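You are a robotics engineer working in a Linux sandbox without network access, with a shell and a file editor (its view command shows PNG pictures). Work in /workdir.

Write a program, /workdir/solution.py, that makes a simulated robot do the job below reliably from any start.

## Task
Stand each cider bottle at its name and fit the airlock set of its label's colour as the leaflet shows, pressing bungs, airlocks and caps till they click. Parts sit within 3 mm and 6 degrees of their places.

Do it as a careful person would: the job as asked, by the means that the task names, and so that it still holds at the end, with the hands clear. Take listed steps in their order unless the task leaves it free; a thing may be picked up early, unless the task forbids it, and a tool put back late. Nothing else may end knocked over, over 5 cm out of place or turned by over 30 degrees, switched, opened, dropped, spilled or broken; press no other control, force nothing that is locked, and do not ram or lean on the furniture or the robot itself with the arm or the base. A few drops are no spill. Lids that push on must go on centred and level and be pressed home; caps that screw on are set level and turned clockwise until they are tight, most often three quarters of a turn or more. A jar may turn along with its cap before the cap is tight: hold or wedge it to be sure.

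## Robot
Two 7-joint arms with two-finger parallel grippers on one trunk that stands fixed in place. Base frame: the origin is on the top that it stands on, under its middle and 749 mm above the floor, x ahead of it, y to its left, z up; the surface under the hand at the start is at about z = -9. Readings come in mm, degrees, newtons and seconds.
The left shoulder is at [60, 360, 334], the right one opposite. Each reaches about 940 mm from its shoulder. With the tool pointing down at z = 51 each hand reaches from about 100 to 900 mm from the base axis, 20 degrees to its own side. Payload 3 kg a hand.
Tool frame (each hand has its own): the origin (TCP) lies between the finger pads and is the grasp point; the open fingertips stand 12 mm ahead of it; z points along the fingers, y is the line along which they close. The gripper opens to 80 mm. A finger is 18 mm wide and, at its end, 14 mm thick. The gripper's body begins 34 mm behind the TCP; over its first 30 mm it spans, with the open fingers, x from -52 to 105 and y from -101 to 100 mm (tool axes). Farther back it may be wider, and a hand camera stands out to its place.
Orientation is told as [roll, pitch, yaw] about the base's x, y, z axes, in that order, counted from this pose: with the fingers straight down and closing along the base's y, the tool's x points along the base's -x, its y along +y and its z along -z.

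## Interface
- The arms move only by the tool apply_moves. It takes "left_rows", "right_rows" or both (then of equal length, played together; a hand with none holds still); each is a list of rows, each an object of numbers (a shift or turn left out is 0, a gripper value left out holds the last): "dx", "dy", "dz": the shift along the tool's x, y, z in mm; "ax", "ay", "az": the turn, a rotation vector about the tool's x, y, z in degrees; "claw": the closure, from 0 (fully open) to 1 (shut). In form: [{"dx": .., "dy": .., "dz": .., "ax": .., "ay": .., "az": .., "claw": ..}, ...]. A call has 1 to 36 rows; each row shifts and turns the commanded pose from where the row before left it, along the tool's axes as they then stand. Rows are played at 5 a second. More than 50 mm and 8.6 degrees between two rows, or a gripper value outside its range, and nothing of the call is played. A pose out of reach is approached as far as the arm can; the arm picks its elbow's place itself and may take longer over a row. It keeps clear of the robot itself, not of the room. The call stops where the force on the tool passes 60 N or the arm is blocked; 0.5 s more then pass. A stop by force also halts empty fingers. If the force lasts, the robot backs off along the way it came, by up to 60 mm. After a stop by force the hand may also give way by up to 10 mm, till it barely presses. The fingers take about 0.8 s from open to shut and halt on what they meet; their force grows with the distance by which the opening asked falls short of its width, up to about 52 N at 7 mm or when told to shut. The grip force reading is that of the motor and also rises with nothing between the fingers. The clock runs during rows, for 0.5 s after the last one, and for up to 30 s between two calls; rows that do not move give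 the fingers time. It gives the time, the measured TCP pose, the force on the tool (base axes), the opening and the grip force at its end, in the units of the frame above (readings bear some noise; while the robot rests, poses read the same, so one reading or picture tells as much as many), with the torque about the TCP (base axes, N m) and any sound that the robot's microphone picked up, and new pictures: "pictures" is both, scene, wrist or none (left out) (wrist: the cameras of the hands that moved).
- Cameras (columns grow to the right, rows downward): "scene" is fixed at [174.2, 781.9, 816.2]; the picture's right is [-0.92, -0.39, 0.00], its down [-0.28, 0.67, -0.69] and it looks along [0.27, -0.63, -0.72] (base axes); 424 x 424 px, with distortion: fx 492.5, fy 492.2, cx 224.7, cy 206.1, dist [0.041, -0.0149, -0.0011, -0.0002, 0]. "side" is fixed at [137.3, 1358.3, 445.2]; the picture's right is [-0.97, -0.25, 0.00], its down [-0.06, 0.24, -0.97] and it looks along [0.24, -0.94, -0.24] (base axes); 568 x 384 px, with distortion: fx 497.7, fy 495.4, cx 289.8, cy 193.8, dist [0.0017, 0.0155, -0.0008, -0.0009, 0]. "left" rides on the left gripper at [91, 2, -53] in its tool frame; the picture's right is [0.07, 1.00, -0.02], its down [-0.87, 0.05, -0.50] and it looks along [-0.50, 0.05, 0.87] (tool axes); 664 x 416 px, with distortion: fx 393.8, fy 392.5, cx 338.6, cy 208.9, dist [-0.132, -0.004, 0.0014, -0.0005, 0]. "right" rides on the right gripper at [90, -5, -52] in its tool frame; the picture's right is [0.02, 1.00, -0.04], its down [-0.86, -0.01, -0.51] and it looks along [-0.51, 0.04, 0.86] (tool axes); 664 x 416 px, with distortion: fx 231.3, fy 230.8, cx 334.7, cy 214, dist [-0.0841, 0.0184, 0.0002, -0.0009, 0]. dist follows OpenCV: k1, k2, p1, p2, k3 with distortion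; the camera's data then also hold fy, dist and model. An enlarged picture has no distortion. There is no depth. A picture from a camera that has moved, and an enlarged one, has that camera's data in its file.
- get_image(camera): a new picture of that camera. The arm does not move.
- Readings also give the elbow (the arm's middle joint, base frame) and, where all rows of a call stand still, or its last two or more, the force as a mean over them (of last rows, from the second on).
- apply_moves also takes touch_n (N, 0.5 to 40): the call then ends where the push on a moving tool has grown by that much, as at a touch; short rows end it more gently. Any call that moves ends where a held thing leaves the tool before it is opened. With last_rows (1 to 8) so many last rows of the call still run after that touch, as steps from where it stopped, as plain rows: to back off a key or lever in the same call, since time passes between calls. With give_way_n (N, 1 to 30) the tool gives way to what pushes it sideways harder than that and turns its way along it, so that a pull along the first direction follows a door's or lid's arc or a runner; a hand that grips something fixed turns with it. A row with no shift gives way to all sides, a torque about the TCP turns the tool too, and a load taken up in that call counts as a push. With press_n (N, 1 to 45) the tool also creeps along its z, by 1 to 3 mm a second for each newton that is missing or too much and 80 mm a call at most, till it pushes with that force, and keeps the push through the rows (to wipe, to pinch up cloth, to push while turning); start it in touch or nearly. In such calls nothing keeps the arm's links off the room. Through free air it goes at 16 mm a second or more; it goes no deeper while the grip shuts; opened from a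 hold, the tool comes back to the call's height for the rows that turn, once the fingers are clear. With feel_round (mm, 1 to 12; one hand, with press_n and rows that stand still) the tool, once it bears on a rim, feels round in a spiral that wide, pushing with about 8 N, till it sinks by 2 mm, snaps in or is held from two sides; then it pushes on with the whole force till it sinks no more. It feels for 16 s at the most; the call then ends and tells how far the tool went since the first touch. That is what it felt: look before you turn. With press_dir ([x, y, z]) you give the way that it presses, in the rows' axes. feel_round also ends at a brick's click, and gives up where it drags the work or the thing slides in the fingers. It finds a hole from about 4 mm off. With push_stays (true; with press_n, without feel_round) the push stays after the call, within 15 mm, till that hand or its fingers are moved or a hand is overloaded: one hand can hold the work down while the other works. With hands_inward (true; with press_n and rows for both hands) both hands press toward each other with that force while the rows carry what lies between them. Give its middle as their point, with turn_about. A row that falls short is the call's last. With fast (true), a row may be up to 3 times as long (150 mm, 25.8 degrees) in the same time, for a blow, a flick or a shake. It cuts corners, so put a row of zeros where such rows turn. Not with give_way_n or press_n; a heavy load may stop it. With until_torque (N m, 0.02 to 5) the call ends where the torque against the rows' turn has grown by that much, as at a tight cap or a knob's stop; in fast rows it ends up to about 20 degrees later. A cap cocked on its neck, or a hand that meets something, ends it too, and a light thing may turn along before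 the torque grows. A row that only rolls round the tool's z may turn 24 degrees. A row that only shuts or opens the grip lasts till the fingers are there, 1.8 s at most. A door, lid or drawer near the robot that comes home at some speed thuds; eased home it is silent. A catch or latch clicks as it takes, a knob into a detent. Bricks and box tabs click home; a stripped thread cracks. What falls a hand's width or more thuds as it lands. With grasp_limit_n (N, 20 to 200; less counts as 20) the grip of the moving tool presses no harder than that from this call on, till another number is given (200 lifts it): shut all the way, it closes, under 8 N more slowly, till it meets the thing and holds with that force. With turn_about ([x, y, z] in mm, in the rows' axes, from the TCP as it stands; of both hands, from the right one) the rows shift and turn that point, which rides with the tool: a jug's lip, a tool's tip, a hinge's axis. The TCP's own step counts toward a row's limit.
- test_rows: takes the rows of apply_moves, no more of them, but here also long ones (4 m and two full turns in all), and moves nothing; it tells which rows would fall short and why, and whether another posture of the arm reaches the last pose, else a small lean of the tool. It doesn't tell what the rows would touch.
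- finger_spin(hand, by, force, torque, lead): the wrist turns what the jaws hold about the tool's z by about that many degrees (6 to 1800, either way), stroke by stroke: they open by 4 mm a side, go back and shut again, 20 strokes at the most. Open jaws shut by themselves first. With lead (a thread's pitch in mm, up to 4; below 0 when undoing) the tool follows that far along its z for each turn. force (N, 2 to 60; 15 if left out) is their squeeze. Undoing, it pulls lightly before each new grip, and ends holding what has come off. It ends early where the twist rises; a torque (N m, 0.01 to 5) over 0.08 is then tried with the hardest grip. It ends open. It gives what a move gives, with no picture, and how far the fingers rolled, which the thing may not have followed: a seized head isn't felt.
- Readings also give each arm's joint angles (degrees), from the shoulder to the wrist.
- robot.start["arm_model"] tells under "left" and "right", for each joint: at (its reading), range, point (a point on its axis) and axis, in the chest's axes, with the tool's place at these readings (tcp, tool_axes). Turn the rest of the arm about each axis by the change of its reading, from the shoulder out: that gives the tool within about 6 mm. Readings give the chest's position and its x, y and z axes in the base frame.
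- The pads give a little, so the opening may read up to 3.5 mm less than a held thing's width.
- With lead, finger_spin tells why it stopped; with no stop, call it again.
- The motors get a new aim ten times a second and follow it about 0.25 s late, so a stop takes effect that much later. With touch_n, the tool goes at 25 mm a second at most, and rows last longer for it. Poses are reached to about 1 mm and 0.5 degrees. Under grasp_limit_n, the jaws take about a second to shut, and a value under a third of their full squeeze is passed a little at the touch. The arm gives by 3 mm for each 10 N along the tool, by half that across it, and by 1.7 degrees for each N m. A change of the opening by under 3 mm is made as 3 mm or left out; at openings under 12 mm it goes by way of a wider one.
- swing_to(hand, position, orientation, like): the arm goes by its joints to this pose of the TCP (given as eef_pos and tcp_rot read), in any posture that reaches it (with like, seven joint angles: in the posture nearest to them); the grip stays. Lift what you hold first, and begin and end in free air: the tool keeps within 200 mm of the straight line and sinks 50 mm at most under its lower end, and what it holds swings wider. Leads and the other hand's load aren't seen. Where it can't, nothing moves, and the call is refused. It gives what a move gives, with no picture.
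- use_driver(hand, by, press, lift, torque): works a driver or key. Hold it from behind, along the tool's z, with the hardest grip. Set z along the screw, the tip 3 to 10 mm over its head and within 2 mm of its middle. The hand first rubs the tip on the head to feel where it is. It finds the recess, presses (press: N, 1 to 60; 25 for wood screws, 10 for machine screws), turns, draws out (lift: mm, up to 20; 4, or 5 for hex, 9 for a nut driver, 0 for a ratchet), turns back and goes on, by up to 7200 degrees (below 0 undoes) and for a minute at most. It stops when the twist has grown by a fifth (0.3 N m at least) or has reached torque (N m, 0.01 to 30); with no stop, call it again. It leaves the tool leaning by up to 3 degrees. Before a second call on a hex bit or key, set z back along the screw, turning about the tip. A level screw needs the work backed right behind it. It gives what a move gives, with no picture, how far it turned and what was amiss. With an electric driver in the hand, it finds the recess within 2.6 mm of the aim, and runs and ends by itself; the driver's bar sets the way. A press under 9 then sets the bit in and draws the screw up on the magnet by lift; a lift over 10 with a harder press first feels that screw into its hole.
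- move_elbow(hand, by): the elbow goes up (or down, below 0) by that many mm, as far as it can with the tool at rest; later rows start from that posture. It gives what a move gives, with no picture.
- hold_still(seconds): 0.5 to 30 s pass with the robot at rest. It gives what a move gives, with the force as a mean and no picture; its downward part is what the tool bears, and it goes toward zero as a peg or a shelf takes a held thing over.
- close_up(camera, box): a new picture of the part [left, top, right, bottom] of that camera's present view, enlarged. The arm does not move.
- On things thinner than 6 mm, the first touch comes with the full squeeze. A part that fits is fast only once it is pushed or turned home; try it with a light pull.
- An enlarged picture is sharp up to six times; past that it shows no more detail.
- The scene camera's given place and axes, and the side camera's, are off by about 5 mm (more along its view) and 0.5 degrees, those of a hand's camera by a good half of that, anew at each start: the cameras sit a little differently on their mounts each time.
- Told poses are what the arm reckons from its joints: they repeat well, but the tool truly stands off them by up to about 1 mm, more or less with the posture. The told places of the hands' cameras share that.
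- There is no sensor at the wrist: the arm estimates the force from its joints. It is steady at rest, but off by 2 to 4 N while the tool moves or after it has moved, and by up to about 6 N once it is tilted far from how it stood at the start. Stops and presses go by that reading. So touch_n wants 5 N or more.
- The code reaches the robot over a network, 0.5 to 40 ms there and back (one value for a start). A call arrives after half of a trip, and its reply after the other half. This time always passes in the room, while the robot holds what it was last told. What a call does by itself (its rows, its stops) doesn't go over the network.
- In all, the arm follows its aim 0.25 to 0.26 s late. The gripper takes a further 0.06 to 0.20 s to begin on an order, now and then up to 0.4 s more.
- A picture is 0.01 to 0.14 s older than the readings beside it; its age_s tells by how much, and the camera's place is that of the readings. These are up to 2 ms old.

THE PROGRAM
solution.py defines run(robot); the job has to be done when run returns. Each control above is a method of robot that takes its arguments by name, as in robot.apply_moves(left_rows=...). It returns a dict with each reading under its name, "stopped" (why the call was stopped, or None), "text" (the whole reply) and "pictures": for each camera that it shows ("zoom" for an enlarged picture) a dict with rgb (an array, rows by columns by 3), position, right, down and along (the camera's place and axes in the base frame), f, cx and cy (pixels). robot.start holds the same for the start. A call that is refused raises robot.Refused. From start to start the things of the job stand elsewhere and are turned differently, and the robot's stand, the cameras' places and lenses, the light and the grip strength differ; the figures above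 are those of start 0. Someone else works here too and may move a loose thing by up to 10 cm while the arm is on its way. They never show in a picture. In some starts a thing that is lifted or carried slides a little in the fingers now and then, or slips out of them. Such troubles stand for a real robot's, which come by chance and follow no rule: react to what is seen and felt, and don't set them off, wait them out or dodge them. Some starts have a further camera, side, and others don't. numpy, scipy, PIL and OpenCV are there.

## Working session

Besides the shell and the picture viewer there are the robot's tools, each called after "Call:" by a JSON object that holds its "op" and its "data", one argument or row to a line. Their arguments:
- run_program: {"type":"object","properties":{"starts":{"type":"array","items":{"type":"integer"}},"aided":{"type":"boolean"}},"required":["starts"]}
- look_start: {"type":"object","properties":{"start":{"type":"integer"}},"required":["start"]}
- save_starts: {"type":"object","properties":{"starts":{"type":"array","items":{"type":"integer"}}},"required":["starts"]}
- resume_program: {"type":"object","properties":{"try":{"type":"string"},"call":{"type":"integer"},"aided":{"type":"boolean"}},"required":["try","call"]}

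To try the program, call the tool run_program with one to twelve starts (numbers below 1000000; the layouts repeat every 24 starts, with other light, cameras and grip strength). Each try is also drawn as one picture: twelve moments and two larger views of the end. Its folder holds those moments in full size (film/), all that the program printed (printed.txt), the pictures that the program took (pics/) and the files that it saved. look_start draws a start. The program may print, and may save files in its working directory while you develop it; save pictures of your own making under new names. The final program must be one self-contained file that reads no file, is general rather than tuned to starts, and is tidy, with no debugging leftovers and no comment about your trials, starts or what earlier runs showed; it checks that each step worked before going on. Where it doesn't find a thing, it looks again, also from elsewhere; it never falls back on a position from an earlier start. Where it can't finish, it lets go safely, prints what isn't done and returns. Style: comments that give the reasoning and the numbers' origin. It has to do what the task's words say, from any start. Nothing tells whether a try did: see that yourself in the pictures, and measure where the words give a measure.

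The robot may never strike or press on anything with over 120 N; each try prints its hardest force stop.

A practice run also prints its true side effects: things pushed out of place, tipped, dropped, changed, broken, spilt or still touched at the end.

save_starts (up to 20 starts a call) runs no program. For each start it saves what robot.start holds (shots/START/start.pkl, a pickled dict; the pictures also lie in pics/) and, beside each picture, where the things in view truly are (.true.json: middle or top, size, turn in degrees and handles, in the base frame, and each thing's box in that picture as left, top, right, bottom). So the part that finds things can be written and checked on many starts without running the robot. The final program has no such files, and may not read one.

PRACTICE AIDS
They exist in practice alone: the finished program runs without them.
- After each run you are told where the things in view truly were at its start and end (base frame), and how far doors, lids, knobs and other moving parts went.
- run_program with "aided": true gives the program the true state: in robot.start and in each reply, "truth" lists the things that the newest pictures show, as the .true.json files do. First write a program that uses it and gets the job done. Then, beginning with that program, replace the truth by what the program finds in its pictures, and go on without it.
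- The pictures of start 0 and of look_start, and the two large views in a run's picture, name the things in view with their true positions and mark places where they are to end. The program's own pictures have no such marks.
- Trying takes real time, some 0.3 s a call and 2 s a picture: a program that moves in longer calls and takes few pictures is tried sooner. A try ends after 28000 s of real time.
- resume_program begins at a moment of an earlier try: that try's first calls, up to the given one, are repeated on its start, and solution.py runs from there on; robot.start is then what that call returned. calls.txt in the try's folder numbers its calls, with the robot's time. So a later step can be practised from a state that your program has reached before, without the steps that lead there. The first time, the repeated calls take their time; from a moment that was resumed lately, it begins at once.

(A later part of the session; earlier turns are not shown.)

```bash
cd /workdir && cat src/45_room.py src/50_find.py src/65_survey.py
```

```text
# ---------------------------------------------------------------------------------------------
# The room: what the arms have to keep clear of
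# ---------------------------------------------------------------------------------------------

WORKPLACE = np.array([(-60.0, -780), (860, 780)])  # the corners of what the hands can reach of the table


def depth_map(first, second):
    """Stereo from two pictures a sidestep apart: a rectified picture and its points (NaN if unmatched)."""
    step = second.position - first.position
    down = unit(np.cross(first.axes[:, 2], step))
    axes = np.column_stack([unit(step), down, np.cross(unit(step), down)])
    # With a 50 mm step and this focal length, disparities of 8 to 120 pixels span 1500 to 100 mm.
    focal, least, count = 240, 8, 112
    columns, rows = np.meshgrid(np.arange(-300 - count, 300), np.arange(-300, 300))
    rays = np.stack([columns, rows, np.full(rows.shape, focal)], -1) @ axes.T
    images, valid = [], []
    for picture in (first, second):
        pixels = picture.project(picture.position + rays)
        shown = picture.shows(pixels).astype(np.uint8)
        images.append(sample(cv2.GaussianBlur(picture.rgb, (0, 0), 0.7), pixels) * shown[..., None])
        valid.append(cv2.erode(shown, np.ones((9, 9))) > 0)
    # The smoothness weights are those that OpenCV recommends for colour and a 5 pixel window.
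    matcher = cv2.StereoSGBM_create(least, count, 5, P1=600, P2=2400, disp12MaxDiff=1, uniquenessRatio=15,
                                    speckleWindowSize=150, speckleRange=1, mode=cv2.STEREO_SGBM_MODE_HH)
    disparity = np.maximum(matcher.compute(*images) / 16, 1)
    partner = (np.arange(columns.shape[1]) - disparity).round().astype(int).clip(0)
    matched = (disparity > least + 1) & valid[0] & np.take_along_axis(valid[1], partner, 1)
    points = first.position + rays * np.where(matched, np.linalg.norm(step) / disparity, np.nan)[..., None]
    centre = -np.array([columns[0, 0], rows[0, 0]])
    return Picture(images[0], first.position, axes, np.full(2, focal), centre, np.zeros(5)), points.astype(np.float32)


def agreed_points(maps):
    """The points of several depth maps, less those that more of the others see through than confirm."""
    points = np.vstack([cloud[::2, ::2].reshape(-1, 3) for _, cloud in maps])
    points = points[(points > Room.LOW - 60 * UP).all(1) & (points < Room.HIGH).all(1)]
    votes = np.zeros(len(points))
    for picture, cloud in maps:
        pixels, depth = picture.project(points), picture.depth(points)
        seen = picture.shows(pixels) & (depth > 100)
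        columns, rows = pixels[seen].round().astype(int).T
        beyond = picture.depth(cloud[rows, columns]) / depth[seen] - 1
        votes[seen] += 1.0 * (np.abs(beyond) < 0.04) - (beyond > 0.06)  # a pixel of disparity is 4 %
    return points[votes >= 1]


class Room:
    """The table's height, the job's things as solids, and everything else as a grid of distances."""

    LOW, HIGH, CELL = np.array([-200.0, -1000, 0]), np.array([1100.0, 1000, 700]), 10.0

    def __init__(self):
        self.table = 5.0  # until it is measured: the stated -9, and the robot may stand 1 cm lower
        self.parts, self.caddy, self.rack = [], None, None
        self.stand = stand_solids()
        # Until it has been seen, nothing is trusted below the height at which the hands begin.
        self.unseen = [Box(np.array([750.0, 0, 0]), np.eye(3), np.array([400.0, 1000, 370])),
                       Box(np.array([0.0, 0, 0]), np.eye(3), np.array([400.0, 1000, 250]))]
        self.relief = self.tabletop = self.clutter = None

    @property
    def things(self):
        resting = [part for part in self.parts if part.state in ("loose", "fitted")]
        return resting + [block for block in (self.caddy, self.rack) if block]

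    @property
    def held(self):
        return next((part for part in self.parts if part.state == "held"), None)

    def map_table(self, points):
        """The table's height, the mean height of the low things on it, and how far it extends."""
        self.table = np.median(points[np.abs(points[:, 2]) < 40, 2])
        points = points[points[:, 2] < 100]
        edges = [np.arange(low - 2.5, high + 5, 5) for low, high in WORKPLACE.T]
        counts = np.histogram2d(*points[:, :2].T, edges)[0]
        sums = np.histogram2d(*points[:, :2].T, edges, weights=points[:, 2] - self.table)[0]
        self.relief = sums / np.where(counts, counts, np.nan)
        bare = ndimage.uniform_filter(1.0 * (np.abs(self.relief) < 15), 7) > 0.4
        self.tabletop = ndimage.grey_closing(bare, 25)  # closes over things up to 125 mm wide

    def on_table(self, places):
        cells = np.moveaxis((places[..., :2] - WORKPLACE[0]) / 5, -1, 0)
        return ndimage.map_coordinates(self.tabletop, cells, order=0)

    def map_clutter(self, points):
        """Take the points that belong to no known thing as the tops of columns that stand on the table."""
        known = self.stand + [solid for thing in self.things for solid in thing.solids()]
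        points = points[points[:, 2] > self.table + 25]  # the table's own points scatter by up to 20 mm
        points = points[gaps(known, points, 0.0) > 25]
        edges = [np.arange(low, high + 1, self.CELL) for low, high in zip(self.LOW, self.HIGH)]
        patches, _ = ndimage.label(np.histogramdd(points, edges)[0] > 0, np.ones((3, 3, 3)))
        # Mismatches make small patches, or flat ones in the lowest 60 mm.
        real = (np.bincount(patches.ravel()) >= 40) & np.isin(np.arange(patches.max() + 1), patches[..., 6:])
        filled = np.maximum.accumulate((real[patches] & (patches > 0))[..., ::-1], axis=2)[..., ::-1]
        filled[0, 0, 0] = True  # distances need something to be measured from
        self.clutter = (ndimage.distance_transform_edt(~filled) * self.CELL).astype(np.float32)
        self.unseen = []

    def gaps(self, centres, radii, skip=()):
        solids = self.stand + self.unseen + [s for thing in self.things if thing not in skip for s in thing.solids()]
        gap = gaps(solids, centres, radii)
        if self.clutter is not None:
            cells = np.moveaxis((centres - self.LOW) / self.CELL - 0.5, -1, 0)
            gap = np.minimum(gap, ndimage.map_coordinates(self.clutter, cells, order=1, mode="nearest") - radii)
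        return gap


# ---------------------------------------------------------------------------------------------
# Finding things
# ---------------------------------------------------------------------------------------------

COLOURS = ("green", "yellow", "red")
# Opaque parts come out at 0.7 to 1, clear ones at 0.4 or more; many other things are white like a bell.
LEAST_CONTRAST = {"bottle": 0.35, "bung": 0.5, "airlock": 0.3, "bell": 0.6, "cap": 0.5}


def tint(rgb, paint):
    """How much pixels are of the paint: a part's own come out about 1 higher than the grey table's."""
    r, g, b = np.moveaxis(rgb.astype(np.float32), -1, 0)
    if paint == "white":
        return np.log(np.minimum(np.minimum(r, g), b) + 10) / np.log(1.5)
    if paint == "red":
        lead = (r - np.maximum(g, b)) / 0.35
    elif paint == "green":
        lead = (g - np.maximum(r, b)) / 0.2
    elif paint == "yellow":
        lead = (np.minimum(r, g) - np.abs(r - g) / 2 - b) / 0.3
    else:  # any cider or label
        lead = (np.maximum(r, g) - b) / 0.2
    return np.clip(lead / (np.maximum(r, g) + 20) - 0.15, 0, 2 if paint == "yellow" else 1)  # the rack is half yellow


def contrast(part, pictures, shifts=np.zeros((1, 3)), blur=1.5):
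    """For each shift of the part, how much more of its colour lies just inside its outline than outside."""
    total, weight = np.zeros(len(shifts)), np.full(len(shifts), 0.01)
    for picture in pictures:
        depth = picture.depth(part.middle)
        if depth > 30 and picture.shows(picture.project(part.surroundings(0))).any():
            points, normals = (array[::2] for array in part.outline(picture.position, painted=True))
            step = max(blur, part.radius / 8, 1.3 * depth / picture.focal[0])
            inner, outer = (picture.project(points + shifts[:, None] + k * step * normals) for k in (-1, 1))
            seen = picture.shows(outer) / step / len(points)
            rise = tint(sample(picture.rgb, inner), part.paint) - tint(sample(picture.rgb, outer), part.paint)
            total += np.sum(rise.clip(-1, 1) * seen, 1)
            weight += np.sum(seen, 1)
    return total / weight


def colour_spots(room, pictures, paint, corners):
    """The places on the table where the pictures, laid over each other, show a spot of the paint; best first."""
    height, width = (70, 90) if paint == "cider" else (22, 50)
    grid = level_grid(corners, 4, room.table + height)
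    total, weight = np.zeros((2,) + grid.shape[:2])
    for picture in pictures:
        pixels = picture.project(grid)
        seen = picture.shows(pixels) * (picture.depth(grid) > 30) * unit(picture.position - grid)[..., 2] ** 6
        values = np.maximum(tint(sample(picture.rgb, pixels), paint), np.median(tint(picture.rgb[::4, ::4], paint)))
        # The top hat drops what is wider than a part: grass, the watering can, the leaflet.
        total += ndimage.white_tophat(values, width // 4) * seen
        weight += seen
    spots = ndimage.gaussian_filter(total / (weight + 0.01), width / 36)
    peaks = (spots == ndimage.maximum_filter(spots, 9)) & (spots > 0.1) & room.on_table(grid)
    places = grid[peaks][np.argsort(-spots[peaks])]
    return places[gaps(room.stand, places, 0.0) > 0] - height * UP


def resting_poses(part, spot, tilts, headings=18):
    """The part resting at these tilts, with the middle of its coloured body over a spot of a level surface."""
    radii, heights = PROFILES[part.kind].T * part.scale
    middle = {"airlock": 33, "bottle": 55}.get(part.kind, PROFILES[part.kind][-1, 1] / 2) * part.scale
    for leaning in turn(Y, np.array(tilts, float)) @ UP:
        lowest = np.min((heights - middle) * leaning[2] - radii * leaning[0])
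        for axis in turn(UP, np.arange(0, 360, 360 / headings if leaning[0] > 0.1 else 360.0)) @ leaning:
            yield replace(part, axis=axis, foot=spot - lowest * UP - axis * middle)


def best_match(poses, pictures, reach):
    """Of these poses, each shifted level by up to reach mm, the one with the best contrast: (contrast, pose)."""
    def shifted(pose, reach):
        shifts = level_grid([(-reach, -reach), (reach, reach)], reach / 3).reshape(-1, 3)
        scores = contrast(pose, pictures, shifts, blur=max(1.5, reach / 4))
        return scores.max(), replace(pose, foot=pose.foot + shifts[scores.argmax()])

    def turned(pose, angle):
        rotation, pivot = turn(UP, angle), pose.foot + 0.4 * pose.length * pose.axis
        return pose.carried(pivot - rotation @ pivot, rotation)

    rough = sorted((shifted(pose, reach) for pose in poses), key=lambda match: -match[0])[:3]
    fine = [shifted(turned(pose, angle), reach / 4) for _, pose in rough
            for angle in ((0.0,) if abs(pose.axis[2]) > 0.9 else (-7.0, 0.0, 7.0))]
    return max(fine, key=lambda match: match[0])


def nearest_views(pictures, spot, count=6):
    seen = [picture for picture in pictures if picture.depth(spot) > 30 and picture.shows(picture.project(spot))]
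    return sorted(seen, key=lambda picture: np.linalg.norm(picture.position - spot) ** 2 / picture.focal[0])[:count]


def find_parts(room, pictures, wanted, corners, least):
    """Move the wanted parts to where the pictures show them; gives the contrasts of those that were found."""
    spots = {paint: colour_spots(room, pictures, paint, corners) for paint in {part.paint for part in wanted}}
    matches = []
    for part in {str(part): part for part in wanted}.values():
        # Many things are white or brown like cider, few have the plastic's colours.
        candidates = list(spots[part.paint][:8 if part.paint in COLOURS else 30])
        if part.kind == "airlock":  # one that stands in the rack shows little colour from above
            candidates += [room.rack.at((hole * RACK_PITCH, 0, -RACK_SIZE[2])) for hole in (-1, 0, 1)]
        for spot in candidates:
            views = nearest_views(pictures, spot + 20 * UP)
            score, pose = best_match(resting_poses(part, spot, room), views, max(12, 0.8 * part.radius))
            if part.kind != "bottle" or COLOURS[label_tints(pose, pictures).argmax()] == part.colour:
                matches.append((score, pose))
    found = {}
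    for score, pose in sorted(matches, key=lambda match: -match[0]):
        taken = [solid for part in room.parts if part in room.things for solid in part.solids()]
        alike = [part for part in wanted if part.state == "missing" and str(part) == str(pose)]
        if alike and score > least and gaps(taken, *pose.spheres()).min() > -4:
            alike[0].foot, alike[0].axis, alike[0].state = pose.foot, pose.axis, "loose"
            found[alike[0]] = score
    return found


def label_tints(bottle, pictures):
    """How much the bottle's label is of each of the colours."""
    normals = turn(UP, np.arange(0, 360, 10.0)) @ X
    heights = np.linspace(*LABEL, 10)[1:-1] * bottle.scale
    points = bottle.foot + heights[:, None, None] * UP + bottle.radius * normals
    total, weight = np.zeros(3), 1e-6
    for picture in pictures:
        pixels = picture.project(points)
        facing = np.sum(unit(picture.position - points) * normals, -1).clip(0) ** 2
        facing *= picture.shows(pixels) * (picture.depth(points) > 30)
        total += [np.sum(tint(sample(picture.rgb, pixels), colour) * facing) for colour in COLOURS]
        weight += facing.sum()
    return total / weight


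def find_block(room, pictures, size, scale):
    """Find the caddy or the rack as a patch of its size and height, then fit it to the pictures."""
    grid = level_grid(WORKPLACE, 5, room.table + 15)
    raised = np.nan_to_num(1.5 - np.abs(room.relief - size[2]) / 10, nan=-0.5).clip(-0.5, 1)
    raised[gaps(room.stand + (room.caddy.solids() if room.caddy else []), grid, 0.0) < 5] = -0.5
    offsets = level_grid([(-180, -180), (180, 180)], 5)
    best = (-np.inf, None)
    for yaw in np.arange(0, 180, 4.0):
        outside = Box(np.zeros(3), turn(UP, yaw), size * scale / 2).distance(offsets)
        scores = cv2.filter2D(raised, -1, (outside < 0) - 0.5 * ((outside > 5) & (outside < 20)))
        cell = np.unravel_index(scores.argmax(), scores.shape)
        block = Block(size, grid[cell] + (size[2] * scale - 15) * UP, yaw, scale)
        best = max(best, (scores[cell], block), key=lambda match: match[0])
    # The patch's ends are ragged, so the fit begins from several places along it.
    block, views = best[1], nearest_views(pictures, best[1].top, 10)
    return max((fit_block(replace(block, top=block.at(shift * X)), views, (14, 10, 6, 4, 3)) for shift in (0, -18, 18)),
               key=lambda fit: fit[1])


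# ---------------------------------------------------------------------------------------------
# Looking round before the work
# ---------------------------------------------------------------------------------------------

# For the left camera: x, y and how far ahead it looks. The first four are near the robot and show
# the tall things before the hand flies over them; with the last two they cover its half of the table.
SURVEY_STATIONS = ((270, 140, 400), (200, 150, 0), (210, 500, 0), (280, 440, 400), (500, 480, 0), (500, 160, 0))
SURVEY_HEIGHT = 530.0


def survey(hands):
    """Look at the whole table: its points by stereo, and views as (hand number, picture)."""
    maps, views = [], []
    for number, hand in enumerate(hands):
        hand.other.park()
        for x, y, ahead in SURVEY_STATIONS:
            below = np.array([x, y * hand.side, 0.0])
            try:
                hand.go(*hand.viewpoints(below + (ahead + 1) * X, [below + SURVEY_HEIGHT * UP], (-90, 90)))
            except Trouble:
                continue  # the stations overlap, so the others see most of it
            hand.rest()
            first = hand.look()
            hand.move(hand.place + first.axes @ (35, 35, 0))  # aslant, so that the table's grain can be matched
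            hand.rest()
            maps.append(depth_map(first, hand.look()))
            views.append((number, first))
            if not ahead:
                views.append((number, hand.look(below + np.outer((-230, 230), X + Y))))
    return agreed_points(maps), views


def calibration_views(hand, caddy):
    """The caddy from above, with the hand turned four ways, and aslant from four sides.

    Turning the hand turns the camera's error with it, which tells it from the caddy's place;
    near and far views tell an error along the camera's axis from the caddy's size.
    """
    hand.other.park()
    for lean, azimuth, distance in ((0, 0, 250), (0, 90, 150), (0, 180, 250), (0, 270, 150),
                                    (35, 270, 230), (35, 180, 230), (35, 90, 230), (35, 0, 230)):
        heading = turn(UP, caddy.yaw + azimuth) @ X
        places, axes = hand.viewpoints(caddy.top, caddy.top + offsets([distance], [lean], [caddy.yaw + azimuth]),
                                       range(0, 360, 15))
        try:
            hand.go(places, axes, 0 if lean else (angle_between(axes[:, :, 0] * (1, 1, 0), heading) / 25) ** 2)
        except Trouble:
            continue
        hand.rest()
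        yield hand.look()


def offsets(distances, leans, azimuths):
    return np.array([turn(UP, azimuth) @ turn(Y, lean) @ UP * distance
                     for distance in distances for lean in leans for azimuth in azimuths])


def look_from(hands, target, ways, skip=(), dislike=0.0):
    """Aim a camera at the target from the easiest of these offsets with a free line of sight; gives the hand."""
    rolls = (-90, 0, 90, 180)
    sight = hands[0].room.gaps(target + np.linspace(0.15, 1, 15)[:, None] * ways[:, None], 0.0, skip).min(1)
    dislike = np.repeat(dislike + np.maximum(30 - sight, 0) / 3, len(rolls))
    poses = {hand: hand.viewpoints(target, target + ways, rolls) for hand in hands}
    for hand in sorted(hands, key=lambda hand: np.min(hand.reach(*poses[hand])[1] + dislike) + hand.is_parked):
        try:
            hand.other.park()
            hand.go(*poses[hand], dislike)
        except Trouble:
            continue
        hand.rest()
        return hand
    raise Trouble("no camera can be brought to look there")


CIDERS = {"green": "APPLE", "yellow": "PEAR", "red": "CHERRY"}  # what the label of each colour says
WELLS = (0, -1, 1)


def plate_points(caddy, side, well):
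    """Points of the caddy's long face under a well, laid out as a picture of it from outside."""
    along, down = np.meshgrid(np.arange(-48, 48, 0.4), np.arange(0, CADDY_SIZE[2], 0.4))
    across = np.full(down.shape, side * CADDY_SIZE[1] / 2)
    return caddy.at(np.stack([well * WELL_PITCH - side * along, across, -down], -1))


def word_shape(ink):
    """Lettering stretched to a standard box and blurred, so that the typeface hardly matters."""
    rows, columns = (np.nonzero(ink.mean(axis) > 0.15 * ink.mean(axis).max())[0] for axis in (1, 0))
    if len(rows) < 5 or len(columns) < 5:
        return np.zeros(96 * 20)
    box = cv2.resize(ink[rows[0]:rows[-1] + 1, columns[0]:columns[-1] + 1], (96, 20), interpolation=cv2.INTER_AREA)
    return unit((ndimage.gaussian_filter(box, 1.5) - box.mean()).ravel())


def read_plate(picture, points):
    """How much the plate at these points looks like each cider's name, from -1 to 1."""
    pixels = picture.project(points)
    face = sample(picture.rgb, pixels).min(-1).astype(np.float32)
    paper = ndimage.grey_closing(face, (5, 25))  # wider than a letter's strokes
    wood, white = np.percentile(face, (10, 85))
    plate = ndimage.binary_erosion(ndimage.binary_fill_holes(paper > (wood + white) / 2), iterations=5)
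    if not picture.shows(pixels).all() or white < 2 * wood or plate.mean() < 0.3:
        return np.zeros(len(CIDERS))
    seen = word_shape(np.clip(0.8 - face / (paper.max(0) + 1), 0, 0.5) * plate)
    return np.array([seen @ word_shape(cv2.putText(np.zeros((80, 400)), name, (10, 65), cv2.FONT_HERSHEY_SIMPLEX,
                                                   2, 1, 8)) for name in CIDERS.values()])


def read_names(hands, caddy, pictures):
    """For each label's colour, the number of the well (-1, 0 or 1) whose plate bears that cider's name."""
    plates = {(side, well): plate_points(caddy, side, well) for side in (-1, 1) for well in WELLS}
    readings = {plate: np.zeros(3) for plate in plates}

    def read(picture):
        for (side, well), points in plates.items():
            if unit(picture.position - points[0, 0]) @ caddy.axes[:, 1] * side > 0.15:
                readings[side, well] = max(readings[side, well], read_plate(picture, points), key=max)

    def names_on(side):
        """The plates that leave no doubt: the right name comes out at 0.4 to 0.9, wrong ones under 0.3."""
        return {list(CIDERS)[readings[side, well].argmax()]: well for well in WELLS
                if np.diff(np.sort(readings[side, well]))[-1] > 0.25 and readings[side, well].max() > 0.35}

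    for picture in pictures:
        read(picture)
    # Only one side has plates. Two names settle the third, which saves a look where there is no room for it.
    for side in 2 * sorted((-1, 1), key=lambda side: -sum(readings[side, well].max() for well in WELLS)):
        for well in WELLS:
            if len(names_on(side)) < 2 and well not in names_on(side).values():
                points = plates[side, well].reshape(-1, 3)
                ways = offsets((210, 330), (20, 35, 50), caddy.yaw + 90 * side + np.arange(-60, 61, 20))
                dislike = 12 * (1 - unit(ways) @ caddy.axes[:, 1] * side) + hands[0].random.uniform(0, 2, len(ways))
                with suppress(Trouble):
                    hand = look_from(hands, points.mean(0), ways, [caddy], dislike)
                    read(picture := hand.look(1.5 * points - points.mean(0) / 2))
                    note("plate", (picture, caddy, side, well), side, well, readings[side, well].round(2).tolist())
        wells = names_on(side)
        note("plates", None, {k: v.round(2).tolist() for k, v in readings.items() if v.any()})
        if len(wells) >= 2:
            return {colour: wells.get(colour, -sum(wells.values())) for colour in COLOURS}
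    raise Trouble("the names on the caddy cannot be read")
```

```bash
cd /workdir && cat src/60_hand.py
```

```text
# ---------------------------------------------------------------------------------------------
# Moving a hand
# ---------------------------------------------------------------------------------------------

ROW_KEYS = ("dx", "dy", "dz", "ax", "ay", "az")


class Hand:
    """One hand with its arm and camera: readings, clearances, and moves that keep clear."""

    def __init__(self, name, robot, room):
        self.name, self.robot, self.room = name, robot, room
        self.arm = Arm(robot.start["arm_model"][name], np.array(robot.start["chest position"]))
        self.side = np.sign(self.arm.points[0, 1])
        self.other = None
        self.load = None  # the part in the fingers, in the tool's frame
        self.heard = ""
        self.letdowns = []  # tool poses from which something did not work
        self.random = np.random.default_rng(0)
        self.read(robot.start)
        self.told_camera = Picture.of(robot.start["pictures"][name]).carried(-self.axes.T @ self.place, self.axes.T)
        self.camera_error = np.zeros(6)
        # It waits high up on its own side, out of the other arm's way and view.
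        outward = turn(UP, 60 * self.side)
        place, axes = self.arm.points[0] + outward @ (420, 0, 130), outward @ FINGERS_DOWN
        postures = self.arm.solve(place[None], axes[None])[1]
        self.parked = postures[self.arm.awkwardness(postures).argmin()]

    def read(self, reply):
        self.place = np.array(reply[self.name + "_eef_pos"], float)
        self.axes = Rotation.from_euler("xyz", reply[self.name + "_tcp_rot"], degrees=True).as_matrix() @ FINGERS_DOWN
        self.posture = np.array(reply[self.name + "_joint angles"], float)
        self.force = np.array(reply[self.name + "_force"], float)
        self.opening = reply[self.name + "_width"]

    def call(self, control, **arguments):
        reply = getattr(self.robot, control)(**arguments)
        if self.name + "_eef_pos" in reply:
            self.read(reply)
            self.other.read(reply)
        self.heard += str(reply.get("heard") or "")
        if self.load and self.opening < grip_width(self.load) / 2:  # a bung squashes by up to a third
            part = self.room.held
            part.foot, part.state, self.load = self.loads[0].foot, "missing", None
            raise Trouble(f"the {part} is not in the fingers")
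        return reply

    @property
    def loads(self):
        """The part in the fingers, if any, in the base frame."""
        return [self.load.carried(self.place, self.axes)] if self.load else []

    # ----- seeing

    @property
    def camera(self):
        """The calibrated camera in the tool's frame."""
        return self.told_camera.corrected(self.camera_error)

    def body(self, posture=None):
        """Centres and radii of the spheres of hand and arm, as they stand or in the given posture."""
        (place,), (axes,), (links,) = self.arm.forward(np.array([self.posture if posture is None else posture]))
        centres, radii = hand_spheres(self.opening)
        return np.vstack([place + centres @ axes.T, links]), np.concatenate([radii, self.arm.radii])

    def look(self, points=None):
        """A picture from this hand's camera: whole, or enlarged round the given points."""
        if points is None:
            data = self.call("get_image", camera=self.name)["pictures"][self.name]
        else:
            camera = self.camera.carried(self.place, self.axes)
            pixels = camera.project(points)
            low, high = np.maximum(pixels.min(0), 0), np.minimum(pixels.max(0), camera.size)
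            if (high - low < 8).any():
                raise Trouble("the place is out of the camera's view")
            half = np.maximum(high - low, camera.size / 6) / 2  # sharp up to six times
            middle = np.clip((low + high) / 2, half, camera.size - half)
            box = [int(v) for v in np.concatenate([middle - half, middle + half]).round()]
            data = self.call("close_up", camera=self.name, box=box)["pictures"]["zoom"]
        picture = Picture.of(data).corrected(self.camera_error)
        picture.hidden = picture.cover(*self.body()) | picture.cover(*self.other.body())
        return picture

    def viewpoints(self, target, eyes, rolls):
        """Tool poses that aim the camera at the target from each eye, at each roll about its axis."""
        frames = np.array([frame_along(unit(target - eye)) for eye in eyes])
        axes = (frames[:, None] @ turn(UP, np.asarray(rolls, float)) @ self.camera.axes.T).reshape(-1, 3, 3)
        return np.repeat(eyes, len(rolls), 0) - axes @ self.camera.position, axes

    # ----- clearances

    def hand_gaps(self, places, axes, opening, skip=()):
        """For each tool pose, the hand's distance from everything but the table and the skipped parts."""
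        centres, radii = hand_spheres(opening)
        return self.room.gaps(places[:, None] + centres @ inverse(axes), radii, skip).min(1)

    def arm_gaps(self, postures, other_posture=None):
        """For each posture, the links' distance from the room and the whole arm's from the robot."""
        places, axes, links = self.arm.forward(postures)
        moving = self.arm.carriers >= 2
        gap = self.room.gaps(links[:, moving], self.arm.radii[moving]).min(1)
        gap = np.minimum(gap, (links[..., 2] - self.arm.radii).min(1) - self.room.table)
        centres, radii = HAND_BODY[26:, :3], HAND_BODY[26:, 3] + 8
        centres, radii = np.vstack([centres, [(0, -35, -15), (0, 35, -15)]]), np.append(radii, (38, 38))
        hand = places[:, None] + centres @ inverse(axes)
        whole, radii = np.concatenate([links, hand], 1), np.append(self.arm.radii, radii)
        upper, lower = slice(0, 5), slice(12, None)  # shoulder and upper arm; wrist and hand
        to_own = np.linalg.norm(whole[:, lower, None] - whole[:, None, upper], axis=-1)
        gap = np.minimum(gap, (to_own - radii[lower, None] - radii[upper]).min((1, 2)))
        others, other_radii = self.other.body(other_posture)
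        to_other = (cdist(whole.reshape(-1, 3), others[46:]) - other_radii[46:] - 25).min(1).reshape(whole.shape[:2])
        return np.minimum(gap, (to_other - radii).min(1))

    def travel_gaps(self, postures):
        """For each posture, the least distance of arm, hand and load from anything."""
        places, axes, _ = self.arm.forward(postures)
        centres, radii = hand_spheres(self.opening)
        if self.load:
            centres, radii = (np.concatenate(pair) for pair in zip((centres, radii), self.load.spheres()))
        spheres = places[:, None] + centres @ inverse(axes)
        gap = np.minimum(self.room.gaps(spheres, radii), spheres[..., 2] - radii - self.room.table).min(1)
        if self.load and self.load.kind == "bottle":  # open and full to its shoulder: keep it upright
            gap[angle_between(axes @ self.load.axis, UP) > 15] = -FAR
        return np.minimum(gap, self.arm_gaps(postures))

    def reach(self, places, axes):
        """For each tool pose, the easiest clear posture and its cost (infinite where there is none)."""
        best, costs = np.tile(self.posture, (len(places), 1)), np.full(len(places), np.inf)
        pose, postures = self.arm.solve(places, axes)
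        cost = self.arm.awkwardness(postures)
        # Clearances are the slow part: find them only for every third of each pose's easiest postures.
        order = np.lexsort((cost, pose))
        rank = np.arange(len(order)) - np.searchsorted(pose[order], pose[order])
        order = order[(rank % 3 == 0) & (rank < 15)]
        if len(order):
            pose, postures, gap = pose[order], postures[order], self.arm_gaps(postures[order], self.other.parked)
            cost = np.where(gap > 10, cost[order] + 2 * np.exp((10 - gap.clip(10)) / 8), np.inf)
            order = np.argsort(-cost)
            best[pose[order]], costs[pose[order]] = postures[order], cost[order]
        return best, costs

    # ----- long moves, by the joints

    def route(self, goal):
        """Postures that lead to the goal on straight lines in the joints, clear of everything."""
        start = self.posture
        ends = np.array([start, goal])
        end_gaps = self.travel_gaps(ends)
        if end_gaps[1] < -5:
            raise Trouble("there is no room where the arm is to go")

        def passable(a, b):
            steps = int(np.abs((b - a) * (1, 1, 1, 1, 0.5, 0.5, 0.3)).sum() / 2.5) + 3
            line = np.linspace(a, b, steps)
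            # 18 mm of room all the way, or, near an end that has less, that and more with every degree.
            margins = np.minimum(18, (end_gaps - 2.5 + 0.15 * cdist(line, ends)).min(1))
            return all((self.travel_gaps(line[some]) >= margins[some]).all()
                       for some in (slice(steps // 2 % 6, None, 6), slice(None)))

        def length(*postures):
            return np.linalg.norm(np.diff(postures, axis=0), axis=1).sum()

        if passable(start, goal):
            return [goal]
        from_start, to_goal = [], []
        for spread in (0, 12, 25, 45, 45):
            # Ways lead over things: try raised points of the direct line, then ever wilder ones.
            vias = start + self.random.uniform(-0.1, 1.1, (60, 1)).clip(0, 1) * (goal - start)
            vias += self.random.normal(0, spread, vias.shape)
            places, axes, _ = self.arm.forward(vias)
            places[:, 2] += self.random.uniform(30, 280, len(vias))
            if self.load and self.load.kind == "bottle":
                leaning = axes @ self.load.axis
                axes = from_rotvec(unit(np.cross(leaning, UP)) * angle_between(leaning, UP)[:, None]) @ axes
            vias = self.arm.follow(vias, places, axes, rounds=6)
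            vias = vias[self.arm.allowed(vias, 5) & (vias[:, 3] > 45) & (self.travel_gaps(vias) > 20)]
            for via in sorted(vias, key=lambda via: length(start, via, goal))[:25]:
                first, second = passable(start, via), passable(via, goal)
                if first and second:
                    return [via, goal]
                from_start += [via] * first
                to_goal += [via] * second
            pairs = sorted(((a, b) for a in from_start for b in to_goal), key=lambda ab: length(start, *ab, goal))
            for a, b in pairs[:40]:
                if passable(a, b):
                    return [a, b, goal]
        raise Trouble("there is no clear way for the arm")

    def swing(self, goal):
        for posture in self.route(goal):
            line = np.linspace(self.posture, posture, 25)
            places, axes, _ = self.arm.forward(line)
            at, to = 0, 24
            while at < 24:
                # swing_to keeps to the line in the joints only within its own bounds (200 and 50 mm),
                # and refuses some postures near the robot. Then go half as far, in the end by rows.
                astray = np.linalg.norm(places[at:to + 1] - np.linspace(places[at], places[to], to - at + 1), axis=1)
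                sag = min(places[at, 2], places[to, 2]) - places[at:to + 1, 2].min()
                if astray.max() > 140 or sag > 30 or not self.swing_to(line[to], places[to], axes[to]):
                    if to - at > 1 and np.abs(line[to] - line[at]).max() > 25:
                        to = (at + to) // 2
                        continue
                    self.move(places[to], axes[to], step=30)
                if np.linalg.norm(self.place - places[to]) > 8:
                    raise Trouble("the arm did not get where it was sent")
                at, to = to, 24

    def swing_to(self, posture, place, axes):
        orientation = Rotation.from_matrix(axes @ FINGERS_DOWN).as_euler("xyz", degrees=True)
        try:
            self.call("swing_to", hand=self.name, position=place.tolist(), orientation=orientation.tolist(),
                      like=posture.tolist())
        except self.robot.Refused:
            return False
        return True

    def go(self, places, axes, extra=0.0):
        """Swing to the best of these tool poses that is clear and within reach; give its number."""
        postures, costs = self.reach(places, axes)
        costs = costs + extra + np.abs(postures - self.posture).max(1) / 200
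        for i in np.argsort(costs)[:np.isfinite(costs).sum()]:
            if self.travel_gaps(postures[i][None])[0] > 15:
                self.swing(postures[i])
                return i
        raise Trouble("no such pose is clear and within reach")

    @property
    def is_parked(self):
        return np.abs(self.posture - self.parked).max() < 10

    def park(self):
        if not self.is_parked:
            self.swing(self.parked)

    # ----- short moves, by rows

    def rows_to(self, place, axes, step):
        rotation = to_rotvec(self.axes.T @ axes)
        count = int(min(34, max(np.linalg.norm(place - self.place) / step, np.linalg.norm(rotation) / 8) + 1))
        frames = self.axes @ from_rotvec(np.arange(count)[:, None] * rotation / count)
        shifts = inverse(frames) @ (place - self.place) / count
        return [dict(zip(ROW_KEYS, np.append(shift, rotation / count).tolist())) for shift in shifts]

    def play(self, rows, **options):
        return self.call("apply_moves", **{self.name + "_rows": rows}, **options)

    def move(self, place, axes=None, step=20.0, **options):
        """A straight move of the TCP; gives the reason if it was stopped."""
        return self.play(self.rows_to(place, self.axes if axes is None else axes, step), **options)["stopped"]

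    def rise(self, by):
        """Straight up. After a push the commanded pose lies deeper than the hand, which takes a second move."""
        goal = self.place + by * UP
        for _ in range(2):
            if goal[2] - self.place[2] > 3:
                self.move(goal, step=12)

    def press(self):
        """From a touch, push down in steps until something clicks, then ease off; gives whether it clicked.

        The arm gives, so 3 mm add some 6 N. Push fits take up to 42 N, and the reading may be 6 N off.
        """
        touched, unloaded = self.place[2], self.force
        for _ in range(16):
            if "snap" in self.heard or self.force[2] > 50 or self.place[2] < touched - 8:
                break
            aside = 0.1 * (self.force - unloaded) * (1, 1, 0)  # a slanted hand drifts under load: yield to that
            self.move(self.place + aside - (3 if self.force[2] < 30 else 2) * UP, step=5)
        for _ in range(8):
            if self.force[2] > 10:
                self.move(self.place + 0.3 * (self.force[2] - 4) * UP, step=5)
        return "snap" in self.heard

    def rest(self):
        """Let the arm settle: a picture is up to 0.14 s older than the pose that comes with it."""
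        self.call("hold_still", seconds=0.5)

    def open(self, width):
        self.play([{"claw": float(np.clip(1 - width / FULL_OPENING, 0, 1))}])
```

```bash
cd /workdir && cat src/70_plan.py
```

```text
# ---------------------------------------------------------------------------------------------
# Choosing how to hold a part and from which side to come
# ---------------------------------------------------------------------------------------------

HOVER = 50.0  # the hand comes straight down from this height, from which its camera sees the spot
PAD_MIDDLE, PAD_HALF = np.array([0, 0, 3.5]), np.array([9, 0, 8.5])  # the pads, in the tool's frame

# How far the fingers reach down from a part's top. They stay above the bottle's lip when they hold a
# bung by its flange, above the table with a cap, and let most of a bell hang down into its cup.
GRIP_DEPTHS = {"bottle": 19, "bung": 10, "airlock": 31, "bell": 9, "cap": 9.5}
SLANTS = (0, 12, 20, 27, 35, 43, 49, 55, 62)  # of the fingers against the part's axis
SIDE_GRIPS = {"bottle": (75, 139), "bung": (20,), "airlock": (38, 70), "bell": (17,), "cap": (6,)}  # from the foot
AWKWARD = 14.0  # costs above this mean a poor view, a joint near its limit, or under 3 mm of room


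def slanted(slants):
    """A part's axis in the tool's frame for each slant, to either side, with a cost for each."""
    for slant in sorted({*slants, *np.negative(slants)}):
        # A slant that brings the camera over the hand lets the load hide its seat, so it costs more.
        yield turn(Y, slant) @ -UP, slant / 8 if slant > 0 else -slant / 12 + (slant / 20) ** 2


def final_grips(part):
    """The ways of holding the part by its top, to fit it: (the part in the tool's frame, a cost)."""
    for axis, cost in slanted(SLANTS):
        top = PAD_MIDDLE + axis * (GRIP_DEPTHS[part.kind] * part.scale - np.abs(axis) @ PAD_HALF)
        yield replace(part, foot=top - axis * part.length, axis=axis), cost


def table_grips(part):
    """The ways of holding the part just to move it about on the table."""
    if not part.lying:
        for held, cost in final_grips(part):
            yield held if part.axis[2] > 0 else held.flipped, cost / 2
        return
    for axis, _ in slanted(range(45, 136, 15)):
        for height in SIDE_GRIPS[part.kind]:
            yield replace(part, foot=PAD_MIDDLE - axis * height * part.scale, axis=axis), 4 * abs(axis[2])
    # What has rolled against something is pinched end to end; an airlock by its cup, just above the stem.
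    begin, ahead = (SUNK["airlock"] * part.scale, FINGERTIP + 7) if part.kind == "airlock" else (0, FINGERTIP - 4)
    for axis in (Y, -Y) if part.kind != "bottle" else ():
        yield replace(part, foot=ahead * UP - axis * (begin + part.length) / 2, axis=axis), 6


def grip_width(held):
    if abs(held.axis[1]) > 0.7:
        return 2 * abs(held.top[1])
    middle = (PAD_MIDDLE - held.foot) @ held.axis
    return 2 * held.radius_at((middle + np.linspace(-8, 8, 9)).clip(1, held.length - 1)).max()


def off_table(places, axes, room):
    """These places of the TCP, raised where the fingertips would come within 1.5 mm of the table."""
    lowest = places[..., 2] + axes[..., 2, :] @ PAD_MIDDLE - np.abs(axes[..., 2, :]) @ PAD_HALF
    return places + np.multiply.outer(np.maximum(room.table + 1.5 - lowest, 0), UP)


@dataclass
class Station:
    """Where a hand works on a part, and its arm's posture while it hovers above that."""
    cost: float
    hand: Hand = None
    part: Part = None
    held: Part = None
    place: np.ndarray = None
    axes: np.ndarray = None
    posture: np.ndarray = None
    opening: float = 0.0


def find_station(hand, part, held, skip, opening=None):
    """The best of the poses all round the part's axis in which it lies in the hand as held does."""
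    opening = grip_width(held) + 11 if opening is None else opening
    axes = frame_along(part.axis) @ turn(UP, np.arange(0, 360, 10.0)) @ frame_along(held.axis).T
    axes = axes[(np.abs(axes[:, 2, 1]) < 0.12) & (axes[:, 2, 2] < 0.05)]  # closing level, not from below
    places = off_table(part.foot - axes @ held.foot, axes, hand.room)
    centres, radii = hand_spheres(opening)
    spheres = places[:, None] + centres @ inverse(axes)
    gap = np.min([hand.room.gaps(spheres + rise * UP, radii, skip) for rise in (0, 12, 28, HOVER)], 0)
    gap[:, FINGER_SPHERES:] = np.minimum(gap, spheres[..., 2] - radii - hand.room.table)[:, FINGER_SPHERES:] - 2
    gap = gap.min(1)
    roomy = gap > (-1 if hand.load else 1)  # a grip comes out a little other than planned
    places, axes, gap = places[roomy], axes[roomy], gap[roomy]
    if not len(gap):
        return Station(np.inf)
    above, cost = hand.reach(places + HOVER * UP, axes)
    below = hand.arm.follow(hand.arm.follow(above, places + HOVER / 2 * UP, axes), places - 10 * UP, axes)
    possible = hand.arm.allowed(below, 4) & (below[:, 3] > 40) & (hand.arm_gaps(below, hand.other.parked) > 0)
    cost = np.where(possible, np.maximum(cost, hand.arm.awkwardness(below)) + 8 * np.exp(-gap / 5), np.inf)
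    cost += 1 + axes[:, 2, 2]  # other things being equal, from straight above
    for place, tried in hand.letdowns:  # the axes differ by 0.6 when they are 25 degrees apart
        cost += 6 * (np.linalg.norm(places - place, axis=1) < 25) * (np.linalg.norm(axes - tried, axis=(1, 2)) < 0.6)
    best = cost.argmin()
    return Station(cost[best], hand, part, held, places[best], axes[best], above[best], opening)


def ways_to_take(hands, part, grips, skip):
    """The stations from which the part can be taken with this family of grips, the best first."""
    stations = []
    for held, cost in grips(part):
        for hand in hands:
            station = find_station(hand, part, held, [part] + skip)
            stations.append(replace(station, cost=station.cost + cost))
    return sorted((station for station in stations if station.cost < np.inf), key=lambda station: station.cost)


def best_take(takes, goal, skip):
    """Of these stations, the one whose grip also serves best at the goal, with the cost of both ends."""
    best = Station(np.inf)
    for take in takes:
        if take.cost < best.cost:
            cost = take.cost + find_station(take.hand, goal, take.held, [take.part] + skip).cost
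            best = min(best, replace(take, cost=cost), key=lambda station: station.cost)
    return best


def free_spots(room, part):
    """Places on the table where a part can wait, best first: roomy, and in easy reach of both hands."""
    spots = level_grid([(280, -400), (640, 400)], 40, room.table).reshape(-1, 3)
    rings = np.array([30, 70, 110])[:, None, None] * (turn(UP, np.arange(0, 360, 30.0)) @ X) + 15 * UP
    around = room.gaps(spots[:, None, None] + rings, 0.0, [part])
    costs = np.linalg.norm(spots[:, :2] - (430, 0), axis=1) / 15 - around.mean((1, 2))
    usable = (around[:, 0].min(1) > 30) & room.on_table(spots[:, None, None] + rings).all((1, 2))
    chosen = []
    for spot in spots[usable][np.argsort(costs[usable])]:
        if all(np.linalg.norm(spot - other) > 100 for other in chosen):
            chosen.append(spot)
    return chosen


def waiting_poses(room, part):
    """Where and how the part can be set down."""
    tilt, lift = 90 * (part.lying or part.kind == "airlock"), 0
    if part.axis[2] < -0.7:  # on its head: so near the table the hand can turn it just past its balance
        tilt, lift = 90 if part.kind == "cap" else 115, 6
    return [pose for spot in free_spots(room, part)[:6] for pose in resting_poses(part, spot + lift * UP, [tilt], 8)]


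def plan_fetch(hands, part, goal, support):
    """The next station on the part's way to the goal, and where to set down what is taken there (None: at the goal).

    Where one grip won't do, the part is first moved to a free spot, or else a neighbour that hems it in.
    """
    room = hands[0].room
    best, stopover = best_take(ways_to_take(hands, part, final_grips, []), goal, support), None
    if best.cost < AWKWARD:
        return best, stopover
    takes = ways_to_take(hands, part, table_grips, [])
    for pose in waiting_poses(room, part):
        first = best_take(takes, pose, [])
        if first.cost < best.cost - 2:
            second = best_take(ways_to_take(hands, pose, final_grips, [part]), goal, [part] + support)
            if second.cost < best.cost - 2:
                best, stopover = replace(first, cost=max(first.cost, second.cost)), pose
    for other in room.parts:
        if best.cost > AWKWARD and other.state == "loose" and 0 < np.linalg.norm(other.middle - part.middle) < 200:
            freed = ways_to_take(hands, part, table_grips, [other])
            if freed and (not takes or freed[0].cost < takes[0].cost - 3):
                moves = ways_to_take(hands, other, table_grips, [])
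                for pose in waiting_poses(room, other):
                    first = best_take(moves, pose, [])
                    if first.cost < best.cost - 2 and np.linalg.norm(pose.middle - part.middle) > 160:
                        best, stopover = first, pose
    if best.cost == np.inf:
        raise Trouble(f"no hand can get at the {part} and bring it to its place")
    return best, stopover


def pose_for(part, held, axes):
    """The tool's pose, turned as little as can be from these axes, in which held comes to lie on part."""
    axis = axes @ held.axis
    axes = from_rotvec(unit(np.cross(axis, part.axis)) * angle_between(axis, part.axis)) @ axes
    return part.foot - axes @ held.foot, axes
```

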